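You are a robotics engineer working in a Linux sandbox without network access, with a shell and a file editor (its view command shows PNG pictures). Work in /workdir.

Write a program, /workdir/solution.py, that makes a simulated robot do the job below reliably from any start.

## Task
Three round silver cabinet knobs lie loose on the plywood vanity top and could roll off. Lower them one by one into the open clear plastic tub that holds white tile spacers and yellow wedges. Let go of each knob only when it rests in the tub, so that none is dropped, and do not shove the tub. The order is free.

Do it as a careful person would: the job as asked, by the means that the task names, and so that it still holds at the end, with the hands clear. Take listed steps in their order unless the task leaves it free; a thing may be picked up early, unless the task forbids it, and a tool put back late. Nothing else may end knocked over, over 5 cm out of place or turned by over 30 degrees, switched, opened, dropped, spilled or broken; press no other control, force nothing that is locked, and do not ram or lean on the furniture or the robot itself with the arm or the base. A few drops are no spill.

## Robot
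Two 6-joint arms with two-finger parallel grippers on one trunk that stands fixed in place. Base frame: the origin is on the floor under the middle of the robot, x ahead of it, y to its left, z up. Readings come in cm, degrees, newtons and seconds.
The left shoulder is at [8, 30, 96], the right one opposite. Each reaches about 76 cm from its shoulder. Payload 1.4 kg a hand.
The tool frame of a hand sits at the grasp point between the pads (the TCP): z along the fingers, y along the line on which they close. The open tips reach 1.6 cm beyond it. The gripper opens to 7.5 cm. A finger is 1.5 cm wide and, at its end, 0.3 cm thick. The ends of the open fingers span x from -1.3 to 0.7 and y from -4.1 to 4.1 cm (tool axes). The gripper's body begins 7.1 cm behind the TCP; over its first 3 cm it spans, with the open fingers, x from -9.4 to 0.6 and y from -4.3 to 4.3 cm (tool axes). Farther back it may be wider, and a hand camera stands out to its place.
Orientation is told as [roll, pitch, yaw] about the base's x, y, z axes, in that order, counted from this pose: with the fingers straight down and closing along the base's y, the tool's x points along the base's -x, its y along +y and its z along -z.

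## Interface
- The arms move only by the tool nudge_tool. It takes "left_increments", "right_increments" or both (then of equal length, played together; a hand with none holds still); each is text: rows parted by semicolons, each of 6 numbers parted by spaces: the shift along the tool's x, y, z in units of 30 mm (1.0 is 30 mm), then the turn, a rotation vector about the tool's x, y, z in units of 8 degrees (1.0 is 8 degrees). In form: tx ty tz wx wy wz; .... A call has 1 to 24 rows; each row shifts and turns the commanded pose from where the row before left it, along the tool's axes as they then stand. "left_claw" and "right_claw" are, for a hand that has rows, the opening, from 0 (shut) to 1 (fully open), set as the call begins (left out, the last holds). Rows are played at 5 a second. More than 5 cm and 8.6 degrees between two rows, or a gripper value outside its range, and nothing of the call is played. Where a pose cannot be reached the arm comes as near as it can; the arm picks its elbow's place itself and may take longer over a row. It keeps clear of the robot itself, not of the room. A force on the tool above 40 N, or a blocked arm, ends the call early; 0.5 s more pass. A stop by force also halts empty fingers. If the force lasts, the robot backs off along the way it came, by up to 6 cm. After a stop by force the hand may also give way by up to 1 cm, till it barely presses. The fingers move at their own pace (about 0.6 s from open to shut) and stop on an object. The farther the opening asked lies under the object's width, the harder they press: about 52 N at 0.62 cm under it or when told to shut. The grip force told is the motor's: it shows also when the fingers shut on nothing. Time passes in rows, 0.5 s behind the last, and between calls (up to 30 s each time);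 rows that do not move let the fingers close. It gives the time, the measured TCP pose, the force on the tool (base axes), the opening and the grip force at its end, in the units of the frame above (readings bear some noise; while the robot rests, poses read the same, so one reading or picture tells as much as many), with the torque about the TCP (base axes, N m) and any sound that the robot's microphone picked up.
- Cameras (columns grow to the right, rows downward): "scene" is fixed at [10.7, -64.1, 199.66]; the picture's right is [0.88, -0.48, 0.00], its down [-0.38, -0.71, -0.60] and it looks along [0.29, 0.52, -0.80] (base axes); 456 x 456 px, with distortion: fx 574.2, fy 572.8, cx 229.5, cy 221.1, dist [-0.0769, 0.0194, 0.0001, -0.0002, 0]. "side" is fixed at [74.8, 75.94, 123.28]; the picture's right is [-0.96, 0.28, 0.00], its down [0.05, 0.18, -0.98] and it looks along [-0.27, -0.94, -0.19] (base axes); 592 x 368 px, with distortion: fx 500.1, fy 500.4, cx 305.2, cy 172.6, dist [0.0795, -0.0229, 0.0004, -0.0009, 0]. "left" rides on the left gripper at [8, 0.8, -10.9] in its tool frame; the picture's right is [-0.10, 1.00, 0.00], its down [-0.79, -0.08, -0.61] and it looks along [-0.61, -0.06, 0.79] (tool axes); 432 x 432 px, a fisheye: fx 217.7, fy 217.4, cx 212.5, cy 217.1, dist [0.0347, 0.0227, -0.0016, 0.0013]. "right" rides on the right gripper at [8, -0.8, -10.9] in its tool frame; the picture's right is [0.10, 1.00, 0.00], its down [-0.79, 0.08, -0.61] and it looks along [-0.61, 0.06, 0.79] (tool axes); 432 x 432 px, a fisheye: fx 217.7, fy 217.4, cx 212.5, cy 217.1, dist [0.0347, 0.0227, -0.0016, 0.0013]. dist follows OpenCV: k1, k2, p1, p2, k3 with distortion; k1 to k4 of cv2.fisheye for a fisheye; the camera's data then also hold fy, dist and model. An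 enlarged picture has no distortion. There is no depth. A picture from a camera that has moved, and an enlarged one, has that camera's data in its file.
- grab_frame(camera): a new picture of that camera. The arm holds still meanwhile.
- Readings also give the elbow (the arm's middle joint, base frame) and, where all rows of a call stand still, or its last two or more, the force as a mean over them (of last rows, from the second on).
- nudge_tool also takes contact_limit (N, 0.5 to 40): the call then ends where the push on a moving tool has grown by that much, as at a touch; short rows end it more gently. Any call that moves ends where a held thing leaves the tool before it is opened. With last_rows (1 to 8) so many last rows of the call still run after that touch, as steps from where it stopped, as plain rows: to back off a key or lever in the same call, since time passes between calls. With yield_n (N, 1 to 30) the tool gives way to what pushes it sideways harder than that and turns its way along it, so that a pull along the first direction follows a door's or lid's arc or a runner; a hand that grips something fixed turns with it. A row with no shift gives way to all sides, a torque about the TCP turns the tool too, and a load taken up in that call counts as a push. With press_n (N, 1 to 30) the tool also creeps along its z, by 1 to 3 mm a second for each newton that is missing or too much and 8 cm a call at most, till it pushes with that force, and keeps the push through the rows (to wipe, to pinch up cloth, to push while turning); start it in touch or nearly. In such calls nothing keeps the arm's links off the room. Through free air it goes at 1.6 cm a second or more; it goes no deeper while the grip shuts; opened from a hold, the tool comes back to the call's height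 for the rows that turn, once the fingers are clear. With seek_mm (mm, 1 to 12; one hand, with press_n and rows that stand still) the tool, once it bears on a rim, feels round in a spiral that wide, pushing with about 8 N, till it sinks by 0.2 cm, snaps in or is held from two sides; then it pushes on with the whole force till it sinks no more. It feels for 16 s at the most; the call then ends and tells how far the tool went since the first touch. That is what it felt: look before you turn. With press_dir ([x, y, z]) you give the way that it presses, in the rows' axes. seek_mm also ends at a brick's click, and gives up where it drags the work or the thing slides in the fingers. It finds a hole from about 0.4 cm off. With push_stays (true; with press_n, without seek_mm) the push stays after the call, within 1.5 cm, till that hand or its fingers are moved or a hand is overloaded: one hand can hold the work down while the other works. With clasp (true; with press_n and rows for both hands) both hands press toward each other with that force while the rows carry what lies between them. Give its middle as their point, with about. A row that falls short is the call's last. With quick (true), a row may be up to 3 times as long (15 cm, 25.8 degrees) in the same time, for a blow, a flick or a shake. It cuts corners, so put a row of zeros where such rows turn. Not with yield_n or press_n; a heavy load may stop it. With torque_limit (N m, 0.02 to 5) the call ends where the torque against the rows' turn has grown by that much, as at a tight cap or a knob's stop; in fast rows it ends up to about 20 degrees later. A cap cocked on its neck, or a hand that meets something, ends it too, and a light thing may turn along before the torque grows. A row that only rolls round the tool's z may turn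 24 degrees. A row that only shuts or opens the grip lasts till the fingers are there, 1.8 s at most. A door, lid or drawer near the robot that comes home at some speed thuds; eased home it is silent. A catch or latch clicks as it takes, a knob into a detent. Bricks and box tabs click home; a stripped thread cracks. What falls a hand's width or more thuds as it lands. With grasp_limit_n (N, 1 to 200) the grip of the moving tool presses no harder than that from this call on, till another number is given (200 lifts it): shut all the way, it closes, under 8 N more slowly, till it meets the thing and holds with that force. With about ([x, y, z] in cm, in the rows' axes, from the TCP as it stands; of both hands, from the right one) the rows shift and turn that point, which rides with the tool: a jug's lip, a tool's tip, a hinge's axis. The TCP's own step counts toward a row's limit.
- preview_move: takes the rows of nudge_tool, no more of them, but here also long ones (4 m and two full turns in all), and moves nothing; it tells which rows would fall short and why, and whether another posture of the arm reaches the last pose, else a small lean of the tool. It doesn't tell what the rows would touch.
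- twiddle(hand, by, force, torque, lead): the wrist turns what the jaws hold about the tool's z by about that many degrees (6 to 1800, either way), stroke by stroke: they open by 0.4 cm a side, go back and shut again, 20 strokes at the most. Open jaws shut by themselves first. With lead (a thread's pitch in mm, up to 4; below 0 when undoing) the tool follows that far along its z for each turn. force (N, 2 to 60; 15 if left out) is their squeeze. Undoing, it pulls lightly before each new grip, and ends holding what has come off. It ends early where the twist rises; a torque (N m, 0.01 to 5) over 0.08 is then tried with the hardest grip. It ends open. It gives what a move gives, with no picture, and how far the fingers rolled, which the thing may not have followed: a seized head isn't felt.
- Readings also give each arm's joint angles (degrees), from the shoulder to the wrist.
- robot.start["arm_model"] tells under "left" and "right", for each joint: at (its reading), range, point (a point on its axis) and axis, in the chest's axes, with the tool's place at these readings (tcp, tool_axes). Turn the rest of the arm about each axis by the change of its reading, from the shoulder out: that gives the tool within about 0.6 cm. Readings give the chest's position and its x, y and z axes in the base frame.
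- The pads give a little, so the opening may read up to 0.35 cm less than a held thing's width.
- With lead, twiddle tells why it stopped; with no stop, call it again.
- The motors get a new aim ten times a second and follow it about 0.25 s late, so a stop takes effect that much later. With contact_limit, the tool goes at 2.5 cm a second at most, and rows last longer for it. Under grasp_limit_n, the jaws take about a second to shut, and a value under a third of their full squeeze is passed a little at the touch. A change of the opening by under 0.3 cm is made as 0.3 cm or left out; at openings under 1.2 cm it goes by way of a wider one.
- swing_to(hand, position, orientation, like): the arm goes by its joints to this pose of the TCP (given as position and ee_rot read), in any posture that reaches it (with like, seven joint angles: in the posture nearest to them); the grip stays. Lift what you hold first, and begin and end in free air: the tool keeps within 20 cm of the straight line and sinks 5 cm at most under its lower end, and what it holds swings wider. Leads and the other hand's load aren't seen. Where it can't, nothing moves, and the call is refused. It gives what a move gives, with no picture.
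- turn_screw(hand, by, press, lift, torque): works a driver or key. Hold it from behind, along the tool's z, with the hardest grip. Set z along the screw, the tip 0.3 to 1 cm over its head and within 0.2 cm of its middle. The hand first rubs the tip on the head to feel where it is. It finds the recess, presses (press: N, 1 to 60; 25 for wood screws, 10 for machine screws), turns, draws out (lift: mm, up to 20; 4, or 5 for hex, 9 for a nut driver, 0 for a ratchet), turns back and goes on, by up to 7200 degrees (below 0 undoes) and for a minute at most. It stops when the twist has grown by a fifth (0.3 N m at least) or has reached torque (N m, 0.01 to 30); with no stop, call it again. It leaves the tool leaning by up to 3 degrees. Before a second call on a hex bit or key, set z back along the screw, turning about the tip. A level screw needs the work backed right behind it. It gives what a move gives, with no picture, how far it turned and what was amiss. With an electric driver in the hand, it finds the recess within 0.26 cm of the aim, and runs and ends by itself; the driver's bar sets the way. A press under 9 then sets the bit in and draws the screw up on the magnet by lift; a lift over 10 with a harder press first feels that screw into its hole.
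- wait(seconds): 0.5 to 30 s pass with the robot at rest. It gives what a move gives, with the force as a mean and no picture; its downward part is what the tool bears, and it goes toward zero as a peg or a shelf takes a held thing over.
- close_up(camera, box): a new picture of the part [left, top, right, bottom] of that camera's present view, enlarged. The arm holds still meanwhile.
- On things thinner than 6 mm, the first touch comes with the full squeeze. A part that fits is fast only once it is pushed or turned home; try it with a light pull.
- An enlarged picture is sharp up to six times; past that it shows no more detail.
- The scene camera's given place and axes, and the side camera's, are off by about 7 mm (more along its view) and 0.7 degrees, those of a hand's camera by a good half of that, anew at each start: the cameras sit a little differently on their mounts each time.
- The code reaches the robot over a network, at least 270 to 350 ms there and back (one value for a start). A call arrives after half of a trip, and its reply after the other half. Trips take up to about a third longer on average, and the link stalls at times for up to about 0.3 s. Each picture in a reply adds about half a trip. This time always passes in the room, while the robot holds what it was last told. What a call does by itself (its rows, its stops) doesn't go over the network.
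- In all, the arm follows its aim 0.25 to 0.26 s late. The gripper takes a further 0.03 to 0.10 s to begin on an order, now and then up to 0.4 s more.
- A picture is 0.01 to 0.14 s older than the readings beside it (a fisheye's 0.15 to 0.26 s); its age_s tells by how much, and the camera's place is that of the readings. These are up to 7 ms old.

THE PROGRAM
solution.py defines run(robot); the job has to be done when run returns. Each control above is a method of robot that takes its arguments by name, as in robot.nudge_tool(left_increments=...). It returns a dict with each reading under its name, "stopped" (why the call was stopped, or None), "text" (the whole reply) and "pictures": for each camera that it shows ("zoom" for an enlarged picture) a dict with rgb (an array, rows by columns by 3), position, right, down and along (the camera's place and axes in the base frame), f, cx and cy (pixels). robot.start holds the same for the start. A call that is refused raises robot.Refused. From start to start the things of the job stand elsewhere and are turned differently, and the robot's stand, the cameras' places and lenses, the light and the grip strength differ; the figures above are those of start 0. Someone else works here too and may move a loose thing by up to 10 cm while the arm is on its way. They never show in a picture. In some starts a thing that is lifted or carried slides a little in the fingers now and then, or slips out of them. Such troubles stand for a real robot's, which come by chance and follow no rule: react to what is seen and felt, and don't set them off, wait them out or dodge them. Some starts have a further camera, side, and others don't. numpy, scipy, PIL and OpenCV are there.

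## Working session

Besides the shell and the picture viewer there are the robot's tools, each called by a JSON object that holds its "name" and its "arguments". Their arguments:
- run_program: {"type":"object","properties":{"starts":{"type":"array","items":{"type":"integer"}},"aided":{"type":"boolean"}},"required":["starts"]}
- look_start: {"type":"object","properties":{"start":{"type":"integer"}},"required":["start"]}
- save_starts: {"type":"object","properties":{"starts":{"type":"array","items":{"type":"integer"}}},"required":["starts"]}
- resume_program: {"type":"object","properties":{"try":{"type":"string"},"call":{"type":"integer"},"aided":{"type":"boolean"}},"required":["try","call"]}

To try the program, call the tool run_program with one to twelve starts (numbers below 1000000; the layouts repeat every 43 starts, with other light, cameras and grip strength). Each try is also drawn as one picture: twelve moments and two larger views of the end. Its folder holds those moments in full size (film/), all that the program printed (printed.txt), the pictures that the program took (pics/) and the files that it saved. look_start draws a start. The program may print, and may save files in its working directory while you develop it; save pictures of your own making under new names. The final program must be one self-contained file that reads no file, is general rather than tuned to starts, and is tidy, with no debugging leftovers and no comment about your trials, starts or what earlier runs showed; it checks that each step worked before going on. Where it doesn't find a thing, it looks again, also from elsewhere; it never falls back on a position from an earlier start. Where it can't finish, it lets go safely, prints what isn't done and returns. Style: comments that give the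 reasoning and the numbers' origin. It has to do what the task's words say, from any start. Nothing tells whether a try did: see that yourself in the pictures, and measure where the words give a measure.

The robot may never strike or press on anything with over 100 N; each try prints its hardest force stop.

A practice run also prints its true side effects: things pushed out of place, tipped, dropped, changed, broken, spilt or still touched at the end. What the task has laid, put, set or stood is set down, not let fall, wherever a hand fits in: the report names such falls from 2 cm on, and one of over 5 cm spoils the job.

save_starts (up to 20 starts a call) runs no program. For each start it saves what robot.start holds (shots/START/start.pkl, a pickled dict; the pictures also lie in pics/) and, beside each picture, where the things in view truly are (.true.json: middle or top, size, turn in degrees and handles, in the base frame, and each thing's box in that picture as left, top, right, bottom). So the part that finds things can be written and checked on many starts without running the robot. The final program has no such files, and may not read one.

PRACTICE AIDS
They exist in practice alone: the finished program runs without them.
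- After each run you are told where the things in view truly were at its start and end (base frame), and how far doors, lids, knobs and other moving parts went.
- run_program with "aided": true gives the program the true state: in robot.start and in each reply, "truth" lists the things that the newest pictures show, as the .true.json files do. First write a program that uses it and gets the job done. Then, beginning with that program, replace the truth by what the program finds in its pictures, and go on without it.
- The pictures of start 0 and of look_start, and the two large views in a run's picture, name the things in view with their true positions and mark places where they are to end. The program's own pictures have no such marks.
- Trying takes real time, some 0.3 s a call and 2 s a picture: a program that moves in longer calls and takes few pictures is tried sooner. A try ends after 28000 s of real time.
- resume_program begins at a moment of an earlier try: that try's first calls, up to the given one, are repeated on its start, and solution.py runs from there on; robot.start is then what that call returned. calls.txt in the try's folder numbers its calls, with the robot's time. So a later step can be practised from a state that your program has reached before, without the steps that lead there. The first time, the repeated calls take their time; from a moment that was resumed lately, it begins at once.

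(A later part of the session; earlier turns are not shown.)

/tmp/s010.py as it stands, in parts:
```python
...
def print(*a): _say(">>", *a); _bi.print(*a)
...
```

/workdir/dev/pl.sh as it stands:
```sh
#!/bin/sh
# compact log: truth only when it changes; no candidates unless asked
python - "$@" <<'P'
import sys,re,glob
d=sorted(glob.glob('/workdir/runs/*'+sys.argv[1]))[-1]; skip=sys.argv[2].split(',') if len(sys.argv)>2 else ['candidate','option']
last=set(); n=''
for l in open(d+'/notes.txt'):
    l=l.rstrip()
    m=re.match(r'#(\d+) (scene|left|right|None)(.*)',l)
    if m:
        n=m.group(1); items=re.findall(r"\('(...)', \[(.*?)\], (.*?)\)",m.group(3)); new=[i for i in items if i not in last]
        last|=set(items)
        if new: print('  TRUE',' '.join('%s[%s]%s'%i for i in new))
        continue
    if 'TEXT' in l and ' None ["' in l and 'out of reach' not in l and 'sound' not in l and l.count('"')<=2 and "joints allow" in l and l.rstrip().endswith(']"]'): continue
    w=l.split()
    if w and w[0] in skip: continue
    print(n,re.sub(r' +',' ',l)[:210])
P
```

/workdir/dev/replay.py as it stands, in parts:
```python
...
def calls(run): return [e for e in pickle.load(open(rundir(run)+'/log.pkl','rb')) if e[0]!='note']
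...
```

{"name": "resume_program", "arguments": {"try": "021_start0", "call": 107, "aided": true}}

```text
start 0: the program ran to its end; ended at 175 s after 13 calls; force stops 0; side effects: knob was dropped, not set down; picture: runs/024_start0/film.png
truly, at the start (base frame, cm): cabinet knob middle [54.1, 18.9, 90.8], turned 76.0 degrees; clear plastic tub middle [66.5, 4.9, 93.5], turned -94.0 degrees; cabinet knob middle [46.7, -11.1, 90.8], turned -66.0 degrees; cabinet knob middle [52.0, -1.1, 90.8], turned 30.0 degrees; construction screw middle [50.9, -19.5, 90.4], turned -88.0 degrees; construction screw middle [50.9, -19.5, 91.2], turned 92.0 degrees; construction screw middle [50.9, -19.5, 92.0], turned -88.0 degrees; construction screw middle [52.0, -20.1, 90.4], turned 92.0 degrees; construction screw middle [50.9, -19.5, 92.8], turned 91.0 degrees; construction screw middle [52.0, -20.1, 91.2], turned -88.0 degrees; construction screw middle [52.0, -20.1, 92.0], turned 92.0 degrees; construction screw middle [50.9, -19.5, 93.6], turned -88.0 degrees; construction screw middle [52.0, -20.1, 92.8], turned -88.0 degrees; construction screw middle [52.0, -20.1, 93.6], turned 91.0 degrees; construction screw middle [53.0, -19.4, 90.4], turned -89.0 degrees; construction screw middle [53.0, -19.4, 91.2], turned 92.0 degrees
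truly, at the end (base frame, cm): cabinet knob middle [61.7, 10.1, 92.9], turned 159.0 degrees; clear plastic tub middle [66.5, 4.9, 93.5], turned -94.0 degrees; cabinet knob middle [46.7, -11.1, 90.8], turned -66.0 degrees; cabinet knob middle [67.5, 6.1, 93.4], turned 64.0 degrees; levelling wedge middle [61.6, 5.5, 92.2], turned -91.0 degrees; tile spacer middle [61.9, 6.7, 91.2], turned -90.0 degrees; tile spacer middle [61.9, 9.7, 91.2], turned -99.0 degrees; levelling wedge middle [64.3, 5.0, 92.2], turned 79.0 degrees; tile spacer middle [61.8, 6.8, 90.7], turned -136.0 degrees; tile spacer middle [62.1, 9.7, 90.7], turned -69.0 degrees; tile spacer middle [61.9, 3.7, 91.2], turned -86.0 degrees; tile spacer middle [62.0, 6.7, 90.2], turned -114.0 degrees; tile spacer middle [62.1, 9.7, 90.2], turned -124.0 degrees; tile spacer middle [65.7, 9.5, 91.2], turned -105.0 degrees; tile spacer middle [61.7, 3.8, 90.7], turned -80.0 degrees; levelling wedge middle [66.4, 4.9, 92.2], turned -101.0 degrees
1 [ 55.12  15.94 101.81] 3.02 33.9 161.5 held [-0.32 -0.01 -0.07] [([54.4, 17.9, 103.0], 14)]
2 [ 56.53  14.34 100.86] 3.02 33.7 163.8 held [-0.32 -0.02 -0.1 ] [([55.8, 16.2, 102.0], 15)]
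3 [ 57.25  12.51 100.52] 3.02 34.3 165.7 held [-0.33 -0.   -0.07] [([56.5, 14.4, 101.6], 16)]
4 [ 58.55  11.05 101.32] 3.02 33.9 167.7 held [-0.32 -0.   -0.07] [([57.8, 13.0, 102.4], 18)]
5 [ 59.53   9.36 100.71] 3.02 33.5 169.7 held [-0.32 -0.   -0.07] [([58.8, 11.3, 101.8], 18)]
6 [ 60.43   8.   100.83] 3.02 34.1 171.6 held [-0.32 -0.   -0.07] [([59.6, 9.9, 101.9], 20)]
a knob slipped out of the fingers [ 61.86   6.14 101.43] 29.6 174.7
```

```bash
cd /workdir; dev/pl.sh 021_start9 candidate,option,lower,look,stayed,mount,ways,held,tub,drop,stowed | cut -c1-170 | awk 'NR<=200' | grep -n "" | sed -n '1,200p' | grep -E "box|pick|via|task|learnt|Setback|TRUE cab\[(49|5[0-9]).[0-9], -1" | head -60; cd dev; python - <<'E'
from replay import *
L=calls('021_start9'); p=None
for i,e in enumerate(L):
    for t in e[2].get('truth') or []:
        if t['name']=='screw box' and (t['centre'],t['yaw'])!=p: p=(t['centre'],t['yaw']); print(i,p)
E
```

```text
2:10  box <[ 49.75 -28. 89.6 ] yaw95 ax[0. 0.]> 0.86
3:14  task <[60.9 14.25 89.6 ] yaw-0 ax[ 0. -0.]> left 3 [ 0. -1.6 2.98] 0 68.33
4:14  task <[ 50.63 -17.66 89.6 ] yaw-0 ax[ 0. -0.]> right None [2.25 3.2 3.22] 0 67.07
5:14  task <[41.63 1.59 89.6 ] yaw-0 ax[ 0. -0.]> right None [ 3.75 -0.8 3.2 ] 0 66.73
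6:14  pick left <[60.8 14.36 89.6 ] h-45 t35.0> 2.50
7:14  via left <[61.16 14.28 95.6 ] h-41 t40.4>
9:18  learnt [ 1.32 -1.32 -0.07] [-0.6 -0.65 0.45]
11:19  pick left <[60.96 14.22 89.6 ] h-45 t35.0> 2.50
30:67  via left <[17.98 50.79 96.1 ] h60 t5.0>
32:75  box <[ 49.75 -28.25 89.6 ] yaw95 ax[0. 0.]> 0.87
33:79  task <[ 50.63 -17.66 89.6 ] yaw0 ax[0. 0.]> right None [2.25 3.2 3.22] 0 67.07
34:79  task <[55.56 8.94 89.6 ] yaw-0 ax[ 0. -0.]> right None [ 2.25 -3.2 3.24] 0 64.42
35:79  task <[41.63 1.59 89.6 ] yaw-0 ax[ 0. -0.]> right None [ 0. -0. 2.93] 0 63.64
36:79  pick right <[ 50.63 -17.66 89.6 ] h-67 t45.0> 0.97
37:79  via right <[ 35.63 -21.74 98.11] h-59 t45.0>
38:79  via right <[ 51.05 -17.45 95.6 ] h-59 t45.0>
40:83  learnt [ 1.45 -3.11 -0.24] [-0.4 0.13 0.41]
42:84  pick right <[ 50.75 -17.86 89.6 ] h-60 t47.5> 0.78
49:  TRUE cab[50.1, -15.3, 92.2]2
50:97  via right <[ 54.57 -5.87 105.75] h24 t61.6>
51:97  via right <[ 59.05 -3.65 100.75] h24 t61.6>
52:  TRUE cab[57.6, -1.3, 100.7]12
53:102  learnt [ 0.58 -2.73 -1.32] [-1.89 2.23 3.2 ]
54:102  via right <[ 66.22 -0.36 100.75] h33 t61.6>
56:105  learnt [ 0.77 -2.53 -1.35] [-2.46 2.73 4.27]
58:108  learnt [ 0.56 -2.48 -1.27] [-2.25 2.91 3.9 ]
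60:110  learnt [ 0.72 -2.56 -1.25] [-2.44 2.86 4.21]
62:128  via right <[ 46.6 -10.14 102.01] h33 t59.3>
63:128  via right <[ 17.98 -50.77 96.1 ] h-60 t5.0>
64:135  box <[ 54.75 -27. 89.6 ] yaw50 ax[0. 0.]> 0.80
65:138  task <[55.56 8.94 89.6 ] yaw0 ax[0. 0.]> right None [ 3.75 -0. 3.03] 0 67.10
66:138  task <[41.64 1.59 89.6 ] yaw-0 ax[ 0. -0.]> right None [ 0. -1.6 2.98] 0 63.03
67:138  pick right <[55.53 8.92 89.6 ] h38 t42.5> 2.01
68:138  via right <[51.86 6.04 95.98] h38 t48.1>
69:138  via right <[55.79 9.13 95.6 ] h38 t48.1>
71:143  learnt [ 1.01 -2.58 -1.23] [-2.26 3.66 3.94]
73:144  pick right <[55.49 8.87 89.6 ] h38 t40.0> 2.38
81:155  via right <[ 55.58 8.97 102.66] h39 t52.1>
82:155  via right <[ 56.23 -6.75 100.66] h6 t51.4>
84:159  learnt [ 0.78 -2.81 -1.02] [-1.5 2.54 2.89]
85:159  via right <[ 64.16 -5.88 100.7 ] h6 t52.9>
87:162  learnt [ 0.85 -2.48 -1.07] [-1.45 2.23 2.82]
89:170  learnt [ 0.91 -2.59 -1.12] [-1.37 2.59 2.72]
91:172  learnt [ 1.01 -2.65 -1.06] [-1.17 2.59 2.49]
93:187  via right <[ 55.13 -9.72 100.77] h6 t52.9>
94:187  via right <[ 17.98 -50.77 96.1 ] h-60 t5.0>
95:192  box <[ 55. -27. 89.6] yaw50 ax[0. 0.]> 0.80
96:194  task <[41.63 1.59 89.6 ] yaw-0 ax[ 0. -0.]> right None [ 3.75 -0. 3.03] 0 67.11
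97:194  pick right <[41.58 1.55 89.6 ] h42 t40.0> 2.50
98:194  via right <[41.91 1.84 95.6 ] h42 t47.5>
100:198  learnt [ 0.74 -2.77 -1.09] [-1.89 3.05 3.28]
102:199  pick right <[41.57 1.57 89.6 ] h42 t40.0> 2.50
110:212  via right <[ 41.66 1.67 100.86] h41 t40.7>
111:212  via right <[ 60.22 -6.22 100.86] h15 t60.2>
113:216  learnt [ 0.97 -2.55 -1.22] [-1.89 2.75 3.17]
114:216  via right <[ 68. -4.28 100.9 ] h15 t61.7>
116:218  learnt [ 1.23 -2.31 -1.37] [-2.05 2.52 3.48]
118:221  learnt [ 1.02 -2.32 -1.19] [-1.96 3.06 3.32]
120:223  learnt [ 1.08 -2.35 -1.21] [-1.83 2.95 3.12]
122:237  via right <[ 58.8 -8.15 102.71] h14 t59.7>
6 ([48.5, -24.7, 98.0], -88.0)
82 ([53.5, -23.7, 98.0], -132.0)
129 ([53.6, -23.7, 98.0], -133.0)
```

```bash
cd /workdir; ls; ls runs; cat mk.sh; wc -l src/*
```

```text
dev
mk.sh
pics
runs
shots
solution.py
src
src_v1
start0
v
002_start0
003_start0
004_start0
005_start1
005_start18
006_start1
006_start2
006_start3
007_start1
007_start18
007_start2
007_start3
007_start4
007_start8
008_start1
009_start0
010_start1
010_start2
010_start4
011_start2
012_start2
013_start2
014_start2
015_start13
015_start19
015_start2
015_start6
016_start2
017_start2
018_start0
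018_start16
018_start3
018_start5
019_start0
020_start0
020_start14
020_start16
020_start7
021_start0
021_start14
021_start16
021_start19
021_start6
021_start9
022_start14
023_start14
024_start0
#!/bin/sh
cd /workdir/src
if [ "$1" = final ]; then cat [a-e]_*.py | grep -v '^ *note('; else cat [a-e]_*.py z_dev.py; fi > ../solution.py
python -m pyflakes ../solution.py 2>/dev/null; python -c "import ast;ast.parse(open('/workdir/solution.py').read())"; wc -l ../solution.py
  150 src/a_head.py
  448 src/b_vision.py
  264 src/c_arm.py
  209 src/d_plan.py
  448 src/e_job.py
   38 src/z_dev.py
 1557 total
```

```bash
cd /workdir; cat src/a_head.py src/b_vision.py
```

```text
"""Lower three loose cabinet knobs, one by one, into the tub of tile spacers and wedges.

The scene camera says roughly where the knobs, the tub and the tall screw box are. A planner picks
the arm, the grip and the spot in the tub that leave the most room. The hand's own camera then
guides the fingers, because it sits on the hand and so shares the arm's errors. A knob is let go
only after the arm has stalled on it inside the tub.

Units: cm and degrees, in the robot's base frame.
"""

import copy
import itertools
import math
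from collections import namedtuple

import cv2
import numpy as np
from scipy.ndimage import maximum_filter
from scipy.sparse.csgraph import dijkstra
from scipy.spatial.transform import Rotation

UP = np.array([0.0, 0.0, 1.0])
DOWN = np.diag([-1.0, 1.0, -1.0])  # the tool's axes at ee_rot = 0
TIP = np.array([0.7, 0.0, 1.6])  # from the TCP to between the fingers' lowest corners: a hand's pose is told there
WIDEST = 7.5  # the gripper's full opening

KNOB_COUNT = 3
TOP = 89.6  # height of the vanity; the hand camera corrects the arm's idea of it at every knob
WORK_AREA = ((30.0, 80.0), (-45.0, 55.0))  # x and y of the part of the top that the arms can reach

# The things' measured shapes. A knob is a turned part: (radius, height) from its face to its stem.
KNOB_PROFILE = np.array([(1.35, 0), (1.58, 0.4), (1.38, 0.8), (0.595, 1.2), (0.595, 2.2), (0.79, 2.5)])
KNOB_MIDDLE = np.array([0.0, 0.0, 0.9])
KNOB_RIM = np.array([0.0, 0.0, 0.4])  # the middle of its widest ring
KNOB_WIDTH = 3.16
KNOB_SLANTS = (0, 110.6, 180)  # of its axis when it rests on its face, on its side and on its stem
KNOB_RADIUS = 1.65  # of a ball about its middle that stands in for it as an obstacle
TUB_HALF = np.array([6.5, 7.25])  # inside the rim; x runs along the wedges
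TUB_HEIGHT = 7.8
TUB_LIP = 0.8  # width of the lip, wall included
TUB_DRAFT = 0.08  # the walls lean out by so much per cm
TUB_CORNER = 1.7  # radius
SPACER_TOP = 1.9  # the wedges lie on the spacers, this high over the vanity
WEDGE_HALF = np.array([4.5, 0.95])
WEDGE_ENDS = (0.25, 1.4)  # thickness at the thin and at the thick end
WEDGES = ((-0.45, -4.82, 0), (0.37, -2.4, 178), (0.0, 0.0, -2), (-0.37, 2.4, 180), (-0.25, 4.8, 1))  # x, y, turn
BOX_HALF = np.array([5.2, 4.3])  # the screw box's green lid
BOX_HEIGHT = 17.3


# ---------------------------------------------------------------------------------------- geometry


def unit(v):
    return v / np.linalg.norm(v, axis=-1, keepdims=True)


def dot(a, b):
    return np.sum(a * b, axis=-1)


def turned(order, *angles):
    """Rotation matrices for turns about the named moving axes; the angles may be arrays."""
    angles = np.stack(np.broadcast_arrays(*angles), axis=-1)
    rotations = Rotation.from_euler(order, angles.reshape(-1, len(order)), degrees=True)
    return rotations.as_matrix().reshape(angles.shape[:-1] + (3, 3))


def spun(rotation_vector):
    return Rotation.from_rotvec(rotation_vector).as_matrix()


def aimed(heading, tilt):
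    """A hand's axes when its fingers lean from straight down by the tilt, towards the heading."""
    return turned("ZY", heading, -tilt) @ DOWN


def limited(v, length):
    return v * min(1.0, length / (np.linalg.norm(v) + 1e-9))


def bearing(v):
    return math.degrees(math.atan2(v[1], v[0]))


def combinations(*values):
    """Every combination of the values, as one flat array for each argument."""
    return [a.ravel() for a in np.meshgrid(*values, indexing="ij")]


def rounded_rectangle(xy, half, radius):
    """Signed distance from a rectangle with round corners; negative inside."""
    d = np.abs(xy) - (half - radius)
    x, y = d[..., 0], d[..., 1]
    return np.hypot(np.maximum(x, 0), np.maximum(y, 0)) + np.minimum(np.maximum(x, y), 0) - radius


class Pose:
    """A place and the axes there, as columns; or a whole array of them."""

    def __init__(self, at, axes):
        self.at, self.axes = np.asarray(at, float), np.asarray(axes, float)

    @staticmethod
    def standing(x, y, turn=0.0):
        return Pose([x, y, TOP], turned("Z", turn))

    @staticmethod
    def stack(poses):
        return Pose([p.at for p in poses], [p.axes for p in poses])

    def __len__(self):
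        return len(self.at)

    def __getitem__(self, index):
        return Pose(self.at[index], self.axes[index])

    def __matmul__(self, other):
        return Pose(self.at + (self.axes @ other.at[..., None])[..., 0], self.axes @ other.axes)

    def inverse(self):
        return Pose(-self.at @ self.axes, self.axes.T)

    def moved(self, shift):
        return Pose(self.at + shift, self.axes)

    def turned_about(self, pivot, rotation):
        return Pose(pivot + rotation @ (self.at - pivot), rotation @ self.axes)

    def place(self, points):
        """Own coordinates to outer ones."""
        if np.ndim(points) == 1:
            return self.at + self.axes @ points
        return self.at[..., None, :] + points @ np.swapaxes(self.axes, -1, -2)

    def local(self, points):
        """Outer coordinates to own ones."""
        return (points - self.at) @ self.axes

    def towards(self, other, share):
        turn = Rotation.from_matrix(other.axes @ np.swapaxes(self.axes, -1, -2)).as_rotvec()
        return Pose(self.at + share * (other.at - self.at), spun(share * turn) @ self.axes)

    def angle_to(self, other):
        return np.degrees(np.arccos(np.clip((np.sum(self.axes * other.axes, axis=(-2, -1)) - 1) / 2, -1, 1)))

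    def line_to(self, other, step, turn_step):
        """Evenly spaced poses from this one to the other, both included."""
        count = max(np.linalg.norm(other.at - self.at) / step, self.angle_to(other) / turn_step, 1)
        return self.towards(other, np.linspace(0, 1, math.ceil(count) + 1)[:, None])


# ---------------------------------------------------------------------------------------- pictures


class View:
    """A camera at a pose, with the picture that it took there."""

    def __init__(self, picture, pose=None):
        self.picture = picture
        self.rgb = np.asarray(picture["rgb"], np.float32)
        self.size = np.array(self.rgb.shape[1::-1])
        axes = np.transpose([picture[name] for name in ("right", "down", "along")])
        self.pose = pose or Pose(picture["position"], Rotation.from_matrix(axes).as_matrix())
        self.focal = np.array([picture["f"], picture.get("fy", picture["f"])])
        self.centre = np.array([picture["cx"], picture["cy"]])
        self.fisheye = picture.get("model") == "fisheye"
        # Only the radial terms count: the tangential ones move no pixel by a tenth of its width.
        dist = picture.get("dist")
        self.dist = [0] * 4 if dist is None else list(dist[:4]) if self.fisheye else [dist[0], dist[1], dist[4], 0]

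    def stretch(self, radius):
        return np.polyval(self.dist[::-1] + [1], np.minimum(radius, 1.5) ** 2)

    def project(self, points):
        c = self.pose.local(points)
        aside = np.hypot(c[..., 0], c[..., 1]) + 1e-9
        radius = np.arctan2(aside, c[..., 2]) if self.fisheye else aside / np.maximum(c[..., 2], 1e-3)
        return self.centre + self.focal * c[..., :2] * (radius * self.stretch(radius) / aside)[..., None]

    def rays(self, pixels):
        d = (pixels - self.centre) / self.focal
        seen = radius = np.linalg.norm(d, axis=-1) + 1e-9
        for _ in range(8):
            radius = seen / self.stretch(radius)
        angle = radius if self.fisheye else np.arctan(radius)
        ray = np.concatenate([d * (np.sin(angle) / seen)[..., None], np.cos(angle)[..., None]], axis=-1)
        return ray @ self.pose.axes.T

    def shows(self, pixels):
        inside = np.all((pixels > 2) & (pixels < self.size - 3), axis=-1)
        if self.fisheye:  # its corners are black
            inside &= np.linalg.norm(pixels - self.centre, axis=-1) < 1.12 * self.focal[0]
        return inside

    def scale(self, point):
        """Pixels per cm at that point."""
        across = 0.5 * unit(np.cross(point - self.pose.at, self.pose.axes[:, 1]))
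        return float(np.linalg.norm(self.project(point + across) - self.project(point - across)))

    def tints(self):
        """Redness, warmth and light. As logarithms of ratios the first two ignore shade and exposure."""
        r, g, b = np.moveaxis(np.log(cv2.GaussianBlur(self.rgb, (0, 0), 0.6) + 10), -1, 0)
        return r - g, g - b, g

    def yellow(self):
        # Before scaling: wood -0.15, white 0, the cloth 0.4, wedges 1.1 and about 0.5 where they shine.
        redness, warmth, _ = self.tints()
        return np.clip((warmth - 1.5 * redness - 0.1) / 0.9, 0, 1) * np.clip((redness + 0.1) / 0.1, 0, 1)

    def green(self):
        # The lid has a redness of -0.1 to -0.35 and a warmth of 0.4; blue things have less warmth.
        redness, warmth, _ = self.tints()
        return np.clip(np.minimum(0.02 - redness, warmth - 0.05) / 0.15, 0, 1)

    def from_above(self, image, level):
        """The image laid out on a level over the work area, and which of its cells are in view."""
        pixels = self.project(np.dstack([GRID, np.full(GRID.shape[:2], level)]))
        seen = self.shows(pixels)
        return sample(image, np.where(seen[..., None], pixels, -5)), seen


CELL = 0.25
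GRID = np.stack(np.meshgrid(*[np.arange(low, high, CELL) for low, high in WORK_AREA], indexing="ij"), axis=-1)


def sample(image, pixels):
    maps = pixels.astype(np.float32).reshape(-1, pixels.shape[-2], 2)
    return cv2.remap(image, maps, None, cv2.INTER_LINEAR).reshape(pixels.shape[:-1] + image.shape[2:])


def contrast(plan, stencil, turn=0.0):
    """For each cell: the plan's mean over a stencil's inside, less its mean over the surround."""
    span = np.arange(-9, 9.01, CELL)
    xy = np.stack(np.meshgrid(span, span, indexing="ij"), axis=-1) @ turned("Z", turn)[:2, :2]
    inside, around = stencil(xy)
    kernel = inside / inside.sum() - around / around.sum()
    return cv2.filter2D(plan, -1, kernel, borderType=cv2.BORDER_CONSTANT)


def best_match(plan, stencil):
    """Where, and turned how, a stencil that is alike after half a turn fits best; and how well."""
    turns = np.arange(0, 180, 5)
    scores = np.array([contrast(plan, stencil, turn) for turn in turns])
    k, i, j = np.unravel_index(scores.argmax(), scores.shape)
    return Pose.standing(*GRID[i, j], turns[k]), scores.max()


class Edges:
    """How sharply an image changes across a given direction, softly limited to 0..1.

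    With one channel the image has to fall in that direction; with more, any change counts."""

    def __init__(self, image, blur, weak):
        image = cv2.GaussianBlur(np.atleast_3d(image), (0, 0), blur)
        self.slopes = [np.atleast_3d(cv2.Sobel(image, -1, *order, scale=blur / 8)) for order in ((1, 0), (0, 1))]
        self.weak = weak

    def across(self, pixels, normals):
        """The change across the direction, and the change along the edge."""
        gx, gy = (sample(slope, pixels) for slope in self.slopes)
        nx, ny = normals[..., :1].astype(np.float32), normals[..., 1:].astype(np.float32)
        across, along = gx * nx + gy * ny, gx * ny - gy * nx
        if across.shape[-1] == 1:
            return np.maximum(-across[..., 0], 0), np.abs(along[..., 0])
        return np.linalg.norm(across, axis=-1), np.linalg.norm(along, axis=-1)


class Shape:
    """A rigid thing that is found by laying its outline on a picture's edges."""

    middle = np.zeros(3)
    weak = 1.0  # an edge of this slope counts half

    def __init__(self, view):
        self.view = view
        self.image = self.feature()

    def feature(self):
        """The image in which the thing has edges."""
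        raise NotImplementedError

    def outline(self, eye):
        """Edge points seen from that eye and their tangents, in own coordinates."""
        raise NotImplementedError

    def drawn(self, pose):
        """The outline's points in the room and in the picture, and its normals in the picture."""
        points, tangents = self.outline(pose.local(self.view.pose.at))
        pixels = self.view.project(pose.place(points))
        along = unit(self.view.project(pose.place(points + 0.02 * tangents)) - pixels)
        return pose.place(points), pixels, np.c_[-along[:, 1], along[:, 0]]

    def agreement(self, edges, pixels, normals):
        """0 to 1 for each point of an outline: whether it lies on an edge that runs its way."""
        across, along = edges.across(pixels, normals)
        return np.maximum(across - along, 0) / (across + self.weak)

    def score(self, pose):
        """The agreement in the outline's weakest directions; a straight edge or a corner lacks some."""
        _, pixels, normals = self.drawn(pose)
        edges = Edges(self.image, max(1.0, 0.05 * self.view.scale(pose.place(self.middle))), self.weak)
        sectors = (np.degrees(np.arctan2(normals[:, 1], normals[:, 0])) // 30 % 6).astype(int)
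        sums = np.bincount(sectors, self.agreement(edges, pixels, normals), 6)
        return float(np.sort(sums / np.maximum(np.bincount(sectors, minlength=6), 1))[:3].mean())

    def search(self, poses, reach, ranges=(1.0,)):
        """The best of the poses after sliding each across the view by up to reach, at several ranges."""
        eye = self.view.pose.at
        scale = self.view.scale(poses[0].place(self.middle))
        edges = Edges(self.image, max(1.0, 0.06 * scale), self.weak)
        steps = np.arange(-reach * scale, reach * scale, max(1.0, 0.07 * scale))
        shifts = np.stack(combinations(steps, steps), axis=-1)
        best_score, best = -1.0, None
        for pose in poses:
            for share in ranges:
                middle = eye + share * (pose.place(self.middle) - eye)
                trial = pose.moved(middle - pose.place(self.middle))
                _, pixels, normals = self.drawn(trial)
                scores = self.agreement(edges, pixels + shifts[:, None], normals).mean(axis=1)
                if scores.max() > best_score:
                    ray = self.view.rays(self.view.project(middle) + shifts[scores.argmax()])
                    best_score, best = scores.max(), trial.moved(eye + ray * np.linalg.norm(middle - eye) - middle)
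        return best

    def fit(self, pose, reaches, shift, tilt, turn):
        """Refine the pose on edges that lie within ever shorter reach of the outline.

        shift, tilt and turn say how far the given pose may be off. Also gives the share of the
        outline in view that ends on an edge."""
        scale = self.view.scale(pose.place(self.middle))
        # Neighbouring points share their errors, so each counts as if it were 0.15 cm off.
        prior = np.diag((0.15 * scale / np.r_[[shift] * 3, np.radians([tilt, tilt, turn])]) ** 2)
        total = np.zeros(6)
        for reach in reaches:
            span = max(1.5, reach * scale)
            edges = Edges(self.image, max(0.8, 0.025 * scale, 0.15 * span), self.weak)
            points, pixels, normals = self.drawn(pose)
            steps = np.linspace(-span, span, 25)
            slope, _ = edges.across(pixels[:, None] + steps[:, None] * normals[:, None], normals[:, None])
            peak = np.argmax(slope * np.exp(-((steps / span) ** 2)), axis=1)
            crest = (np.abs(steps - steps[peak, None]) <= max(1.0, span / 11)) * slope**4 + 1e-15
            offsets = crest @ steps / crest.sum(axis=1)
            strength = slope[np.arange(len(peak)), peak]
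            strength = strength / (strength + self.weak) * self.view.shows(pixels)

            middle = pose.place(self.middle)
            motions = list(np.eye(3)) + [np.cross(axis, points - middle) for axis in pose.axes.T]
            jacobian = np.transpose([dot(self.view.project(points + m / 1e3) - pixels, normals) * 1e3 for m in motions])
            step = np.zeros(6)
            for tolerance in (0.5, 0.5, 0.25, 0.25, 0.25):
                weights = strength / (1 + ((offsets - jacobian @ step) / max(0.5, tolerance * span)) ** 2)
                weighted = jacobian.T * weights
                step = np.linalg.solve(weighted @ jacobian + prior, weighted @ offsets - prior @ total)
            total += step
            pose = pose.turned_about(middle, spun(pose.axes @ step[3:])).moved(step[:3])
        on_edge = np.abs(offsets - jacobian @ step) < max(0.8, 0.5 * span)
        return pose, float(np.mean(strength * on_edge) / max(self.view.shows(pixels).mean(), 0.6))


class KnobShape(Shape):
    middle = KNOB_MIDDLE
    weak = 2.0

    def feature(self):
        # The metal mirrors its surroundings, so neither the colour nor the sign of an edge is known.
        return cv2.cvtColor(self.view.rgb / 255, cv2.COLOR_RGB2Lab) * np.float32([1, 1.5, 1.5])

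    def outline(self, eye):
        sight = unit(eye - self.middle)
        profile = np.vstack([(0, 0), KNOB_PROFILE, (0, KNOB_PROFILE[-1, 1])])
        facets = np.diff(profile, axis=0)
        facing = math.atan2(sight[1], sight[0])
        points, tangents = [], []
        for k, (radius, height) in enumerate(KNOB_PROFILE):
            angle = facing + 0.05 + np.linspace(-np.pi, np.pi, int(20 * radius) + 8, endpoint=False)
            out = np.c_[np.cos(angle), np.sin(angle), 0 * angle]
            below, above = (dz * out @ sight - dr * sight[2] > 0 for dr, dz in facets[k : k + 2])
            # Rings 2 and 4 are soft bends, which show only as part of the silhouette.
            shown = below ^ above if k in (2, 4) else below | above
            points.append(radius * out[shown] + height * UP)
            tangents.append(np.cross(UP, out[shown]))
        for start, (dr, dz) in zip(KNOB_PROFILE[1:-1], facets[2:-1]):
            cosine = dr * sight[2] / (dz * math.hypot(*sight[:2]) + 1e-9)
            if abs(cosine) < 0.95:
                count = int(math.hypot(dr, dz) / 0.18)
                radius, height = (start + np.outer((np.arange(count) + 0.5) / count, (dr, dz))).T
                for angle in facing + np.array([1, -1]) * math.acos(cosine):
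                    out = np.array([math.cos(angle), math.sin(angle), 0])
                    points.append(np.outer(radius, out) + np.outer(height, UP))
                    tangents.append(np.tile(unit(dr * out + dz * UP), (count, 1)))
        points, tangents = np.vstack(points), np.vstack(tangents)
        ray = points[:, None] + np.arange(0.1, 3.5, 0.1)[:, None] * sight
        solid = np.interp(ray[..., 2], KNOB_PROFILE[:, 1], KNOB_PROFILE[:, 0], left=0, right=0)
        clear = np.all(np.hypot(ray[..., 0], ray[..., 1]) > solid - 0.02, axis=1)
        return points[clear], tangents[clear]


class FingerShape(Shape):
    """The last 2 cm of the wide open fingers, in the hand's frame."""

    middle = np.array([-0.7, 0.0, -1.0])
    weak = 0.15

    def feature(self):
        return -np.log(self.view.rgb.max(axis=2) + 12)

    def outline(self, eye):
        lines = [((-1.12, 0, 0), (-2.5, 0, -1.55), 10), ((0.16, 0.57, -2), (0, 0.3, 0), 10), ((0, 0.23, 0), (0, 0.12, 0), 6)]
        points, tangents = [], []
        for side in (1, -1):
            for start, end, count in lines:
                start, end = ((np.array(p) + [0, WIDEST / 2, 0]) * [1, side, 1] for p in (start, end))
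                points.append(start + np.outer((np.arange(count) + 0.5) / count, end - start))
                tangents.append(np.tile(side * unit(end - start), (count, 1)))
        return np.vstack(points), np.vstack(tangents)


def wedge_poses():
    return [Pose([x, y, SPACER_TOP], turned("Z", turn)) for x, y, turn in WEDGES]


def wedge_thickness(x):
    return np.interp(x, [-WEDGE_HALF[0], WEDGE_HALF[0]], WEDGE_ENDS)


def fill_height(points):
    """The height of the tub's contents under the points, all in the tub's frame."""
    height = np.full(points.shape[:-1], SPACER_TOP)
    for wedge in wedge_poses():
        local = wedge.local(points)
        height += np.all(np.abs(local[..., :2]) < WEDGE_HALF, axis=-1) * wedge_thickness(local[..., 0])
    return height


class TubShape(Shape):
    """The clear tub hardly shows, so it is found by the silhouette of the yellow wedges in it."""

    middle = np.array([0.0, 0.0, SPACER_TOP + 0.7])
    weak = 0.06

    def __init__(self, view, knobs):
        super().__init__(view)
        self.knobs = knobs  # in the tub's frame; they hide some of the outline

    def feature(self):
        return self.view.yellow()

    @staticmethod
    def stencil(xy):
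        block = rounded_rectangle(xy, np.array([4.5, 5.75]), 0)
        stripes = np.abs((xy[..., 1] + 1.2) % 2.4 - 1.2) < WEDGE_HALF[1]
        return (block < 0) & stripes, ((block > 0.4) & (block < 2.2)) | ((block < 0) & ~stripes)

    @staticmethod
    def covered(eye, points):
        """Whether the rays from the eye through the points meet a wedge."""
        slope = (WEDGE_ENDS[1] - WEDGE_ENDS[0]) / (2 * WEDGE_HALF[0])
        faces = np.array([(1, 0, 0), (-1, 0, 0), (0, 1, 0), (0, -1, 0), (0, 0, -1), (-slope, 0, 1)])
        levels = np.r_[np.repeat(WEDGE_HALF, 2), 0, np.mean(WEDGE_ENDS)]
        hit = np.zeros(len(points), bool)
        for wedge in wedge_poses():
            closing = (points - eye) @ wedge.axes @ faces.T + 1e-12
            crossing = (levels - faces @ wedge.local(eye)) / closing
            hit |= np.where(closing < 0, crossing, 0).max(axis=1) < np.where(closing > 0, crossing, np.inf).min(axis=1)
        return hit

    def outline(self, eye):
        top = np.array([(-1, -1), (1, -1), (1, 1), (-1, 1)]) * WEDGE_HALF
        corners = np.r_[np.c_[top, np.zeros(4)], np.c_[top, wedge_thickness(top[:, 0])]]
        pairs = [pair for k in range(4) for pair in ((k, (k + 1) % 4), (4 + k, 4 + (k + 1) % 4), (k, 4 + k))]
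        points, tangents = [], []
        for wedge in wedge_poses():
            for start, end in wedge.place(corners)[np.array(pairs)]:
                # The short ends alone fix the place along the wedges, so they get more points per cm.
                count = min(14, int(np.linalg.norm(end - start) / 0.3))
                points.append(start + np.outer((np.arange(count) + 0.5) / max(count, 1), end - start))
                tangents.append(np.tile(unit(end - start), (count, 1)))
        points, tangents = np.vstack(points), np.vstack(tangents)
        aside = unit(np.cross(points - eye, tangents))
        left, right = (self.covered(eye, points + s * 0.03 * aside) for s in (1, -1))
        # Gaps under 0.2 cm wide blur away.
        outward = np.where(right, 1, -1)[:, None]
        keep = (left ^ right) & ~self.covered(eye, points + 0.2 * outward * aside)
        for knob in self.knobs:
            keep &= np.linalg.norm(np.cross(knob.place(KNOB_MIDDLE) - eye, unit(points - eye)), axis=1) > KNOB_RADIUS
        return points[keep], (outward * tangents)[keep]


def stands(thing):
    return thing.axes[2, 2] > 0.5


def resting(seen):
    """The nearest pose in which a thing rests on the vanity: upright, or a knob that has toppled."""
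    if stands(seen):
        return Pose.standing(*seen.at[:2], bearing(seen.axes[:, 0]))
    slant = min(KNOB_SLANTS[1:], key=lambda slant: abs(math.cos(math.radians(slant)) - seen.axes[2, 2]))
    return toppled(seen, bearing(seen.axes[:, 2]), slant)


def toppled(knob, heading, slant):
    """The knob turned about its middle, and set on the vanity."""
    axes = turned("ZY", heading, slant)
    knob = Pose(knob.place(KNOB_MIDDLE) - axes @ KNOB_MIDDLE, axes)
    return knob.moved(UP * (TOP - lowest_point(knob)))


def lowest_point(knobs):
    """The height of the lowest point of knobs in any attitude."""
    upright = knobs.axes[..., 2, 2, None]
    rings = KNOB_PROFILE[:, 1] * upright - KNOB_PROFILE[:, 0] * np.sqrt(np.maximum(1 - upright**2, 0))
    return knobs.at[..., 2] + rings.min(axis=-1)


def on_vanity(view, seen, middle):
    """A far thing's range is better told by the vanity's height than by its size in the picture."""
    ray = seen.place(middle) - view.pose.at
    return resting(seen.moved(ray * (resting(seen).place(middle) - seen.place(middle))[2] / ray[2]))


def match_knob(view, guesses, reach, ranges=(1.0,)):
    """The knob within reach of one of the guesses in a close-up, and the quality of the match."""
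    shape = KnobShape(view)
    fits = []
    # The search is coarse in range, so a guess that is already good may end better without it.
    for start in (shape.search(guesses, reach, ranges), guesses[0]):
        knob, _ = shape.fit(start, (0.3, 0.2, 0.12, 0.08, 0.08), shift=1, tilt=6, turn=0.01)
        fits.append((knob, shape.score(knob)))
    return max(fits, key=lambda fit: fit[1])


def attitudes(knob):
    """A knob at the same place on the vanity, in all the ways that it can rest."""
    on_face, on_side, on_stem = KNOB_SLANTS
    ways = [(0, on_face), (0, on_stem)] + [(heading, on_side) for heading in range(0, 360, 20)]
    return [toppled(knob, *way) for way in ways]


def match_tub(view, guesses, knobs, tilt):
    """The tub, with these knobs in it, near one of the guesses; and the quality of the match."""
    shape = TubShape(view, knobs)
    fits = [shape.fit(pose, (1.2, 0.8, 0.5, 0.3, 0.2, 0.15), shift=2, tilt=tilt, turn=10) for pose in guesses]
    fits.append(shape.fit(guesses[0], (0.4, 0.3, 0.2, 0.15), shift=2, tilt=tilt, turn=10))
    return max(fits, key=lambda fit: fit[1])


def guess_tub(view, known):
    """The tub roughly, by its block of wedges, in each quarter turn that is near the one known."""
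    plan, _ = view.from_above(view.yellow(), TOP + TubShape.middle[2])
    tub, score = best_match(plan, TubShape.stencil)
    if score < 0.2:  # the wedges score 0.3 to 0.75, the yellow cloth up to 0.13
        return []
    turns = [tub @ Pose(np.zeros(3), turned("Z", turn)) for turn in (0, 90, 180, 270)]
    return [tub for tub in turns if known is None or tub.angle_to(known) <= 91]


def tub_stayed(view, tub):
    """Whether wedges show within the tub's rim and none outside it, however they are shifted or hidden."""
    plan, _ = view.from_above(view.yellow(), TOP + TubShape.middle[2])
    beyond = rounded_rectangle((GRID - tub.at[:2]) @ tub.axes[:2, :2], TUB_HALF, TUB_CORNER)
    area = (plan > 0.6) * CELL**2
    note("stayed", area[beyond < 0].sum(), area[(beyond > 0) & (beyond < 10)].sum())
    # They cover 85 square cm, and a move by 2.5 cm puts about 4 of them beyond the rim.
    return area[beyond < 0].sum() > 3 and area[(beyond > 0) & (beyond < 10)].sum() < 1.5


def find_box(view):
    """The screw box, by the green frame of its lid."""

    def stencil(xy):
        d = rounded_rectangle(xy, BOX_HALF, 0)
        return (d < 0) & (d > -0.9), ((d > 1) & (d < 2.5)) | ((d < -1.8) & (d > -3))

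    plan, _ = view.from_above(view.green(), TOP + BOX_HEIGHT - 0.3)
    return best_match(plan, stencil)


def knob_candidates(view):
    """Places where a knob-sized blob differs from the wood around it, likeliest first."""

    def stencil(xy):
        r = np.linalg.norm(xy, axis=-1)
        return r < 1.4, (r > 2.3) & (r < 3.3)

    plan, seen = view.from_above(np.dstack(view.tints()), TOP + KNOB_MIDDLE[2])
    redness, warmth, light = np.moveaxis(plan, -1, 0)
    wood = np.float32((redness > 0.2) & (warmth > 0.15) & (warmth < 0.7) & (light > 4.3))
    nearby = cv2.GaussianBlur(wood, (0, 0), 3 / CELL)
    ground = cv2.GaussianBlur(plan * wood[..., None], (0, 0), 3 / CELL) / (nearby[..., None] + 1e-6)
    # The metal is about 0.2 less tinted than the wood, or darker.
    odd = np.clip(np.linalg.norm(np.maximum(ground - plan, 0) / np.float32([0.2, 0.2, 0.8]), axis=-1), 0, 1)
    # Its highlights tell a knob from the corner of a big, evenly dark or white thing.
    window = (int(2 / CELL),) * 2
    sparkle = np.sqrt(np.maximum(cv2.blur(light**2, window) - cv2.blur(light, window) ** 2, 0))
    score = contrast(odd, stencil) * np.clip(sparkle / 0.35, 0.3, 1) * (nearby > 0.2) * seen
    peaks = (score == maximum_filter(score, int(3 / CELL))) & (score > 0.2)
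    return [Pose.standing(x, y) for x, y in GRID[peaks][np.argsort(-score[peaks])]]
```

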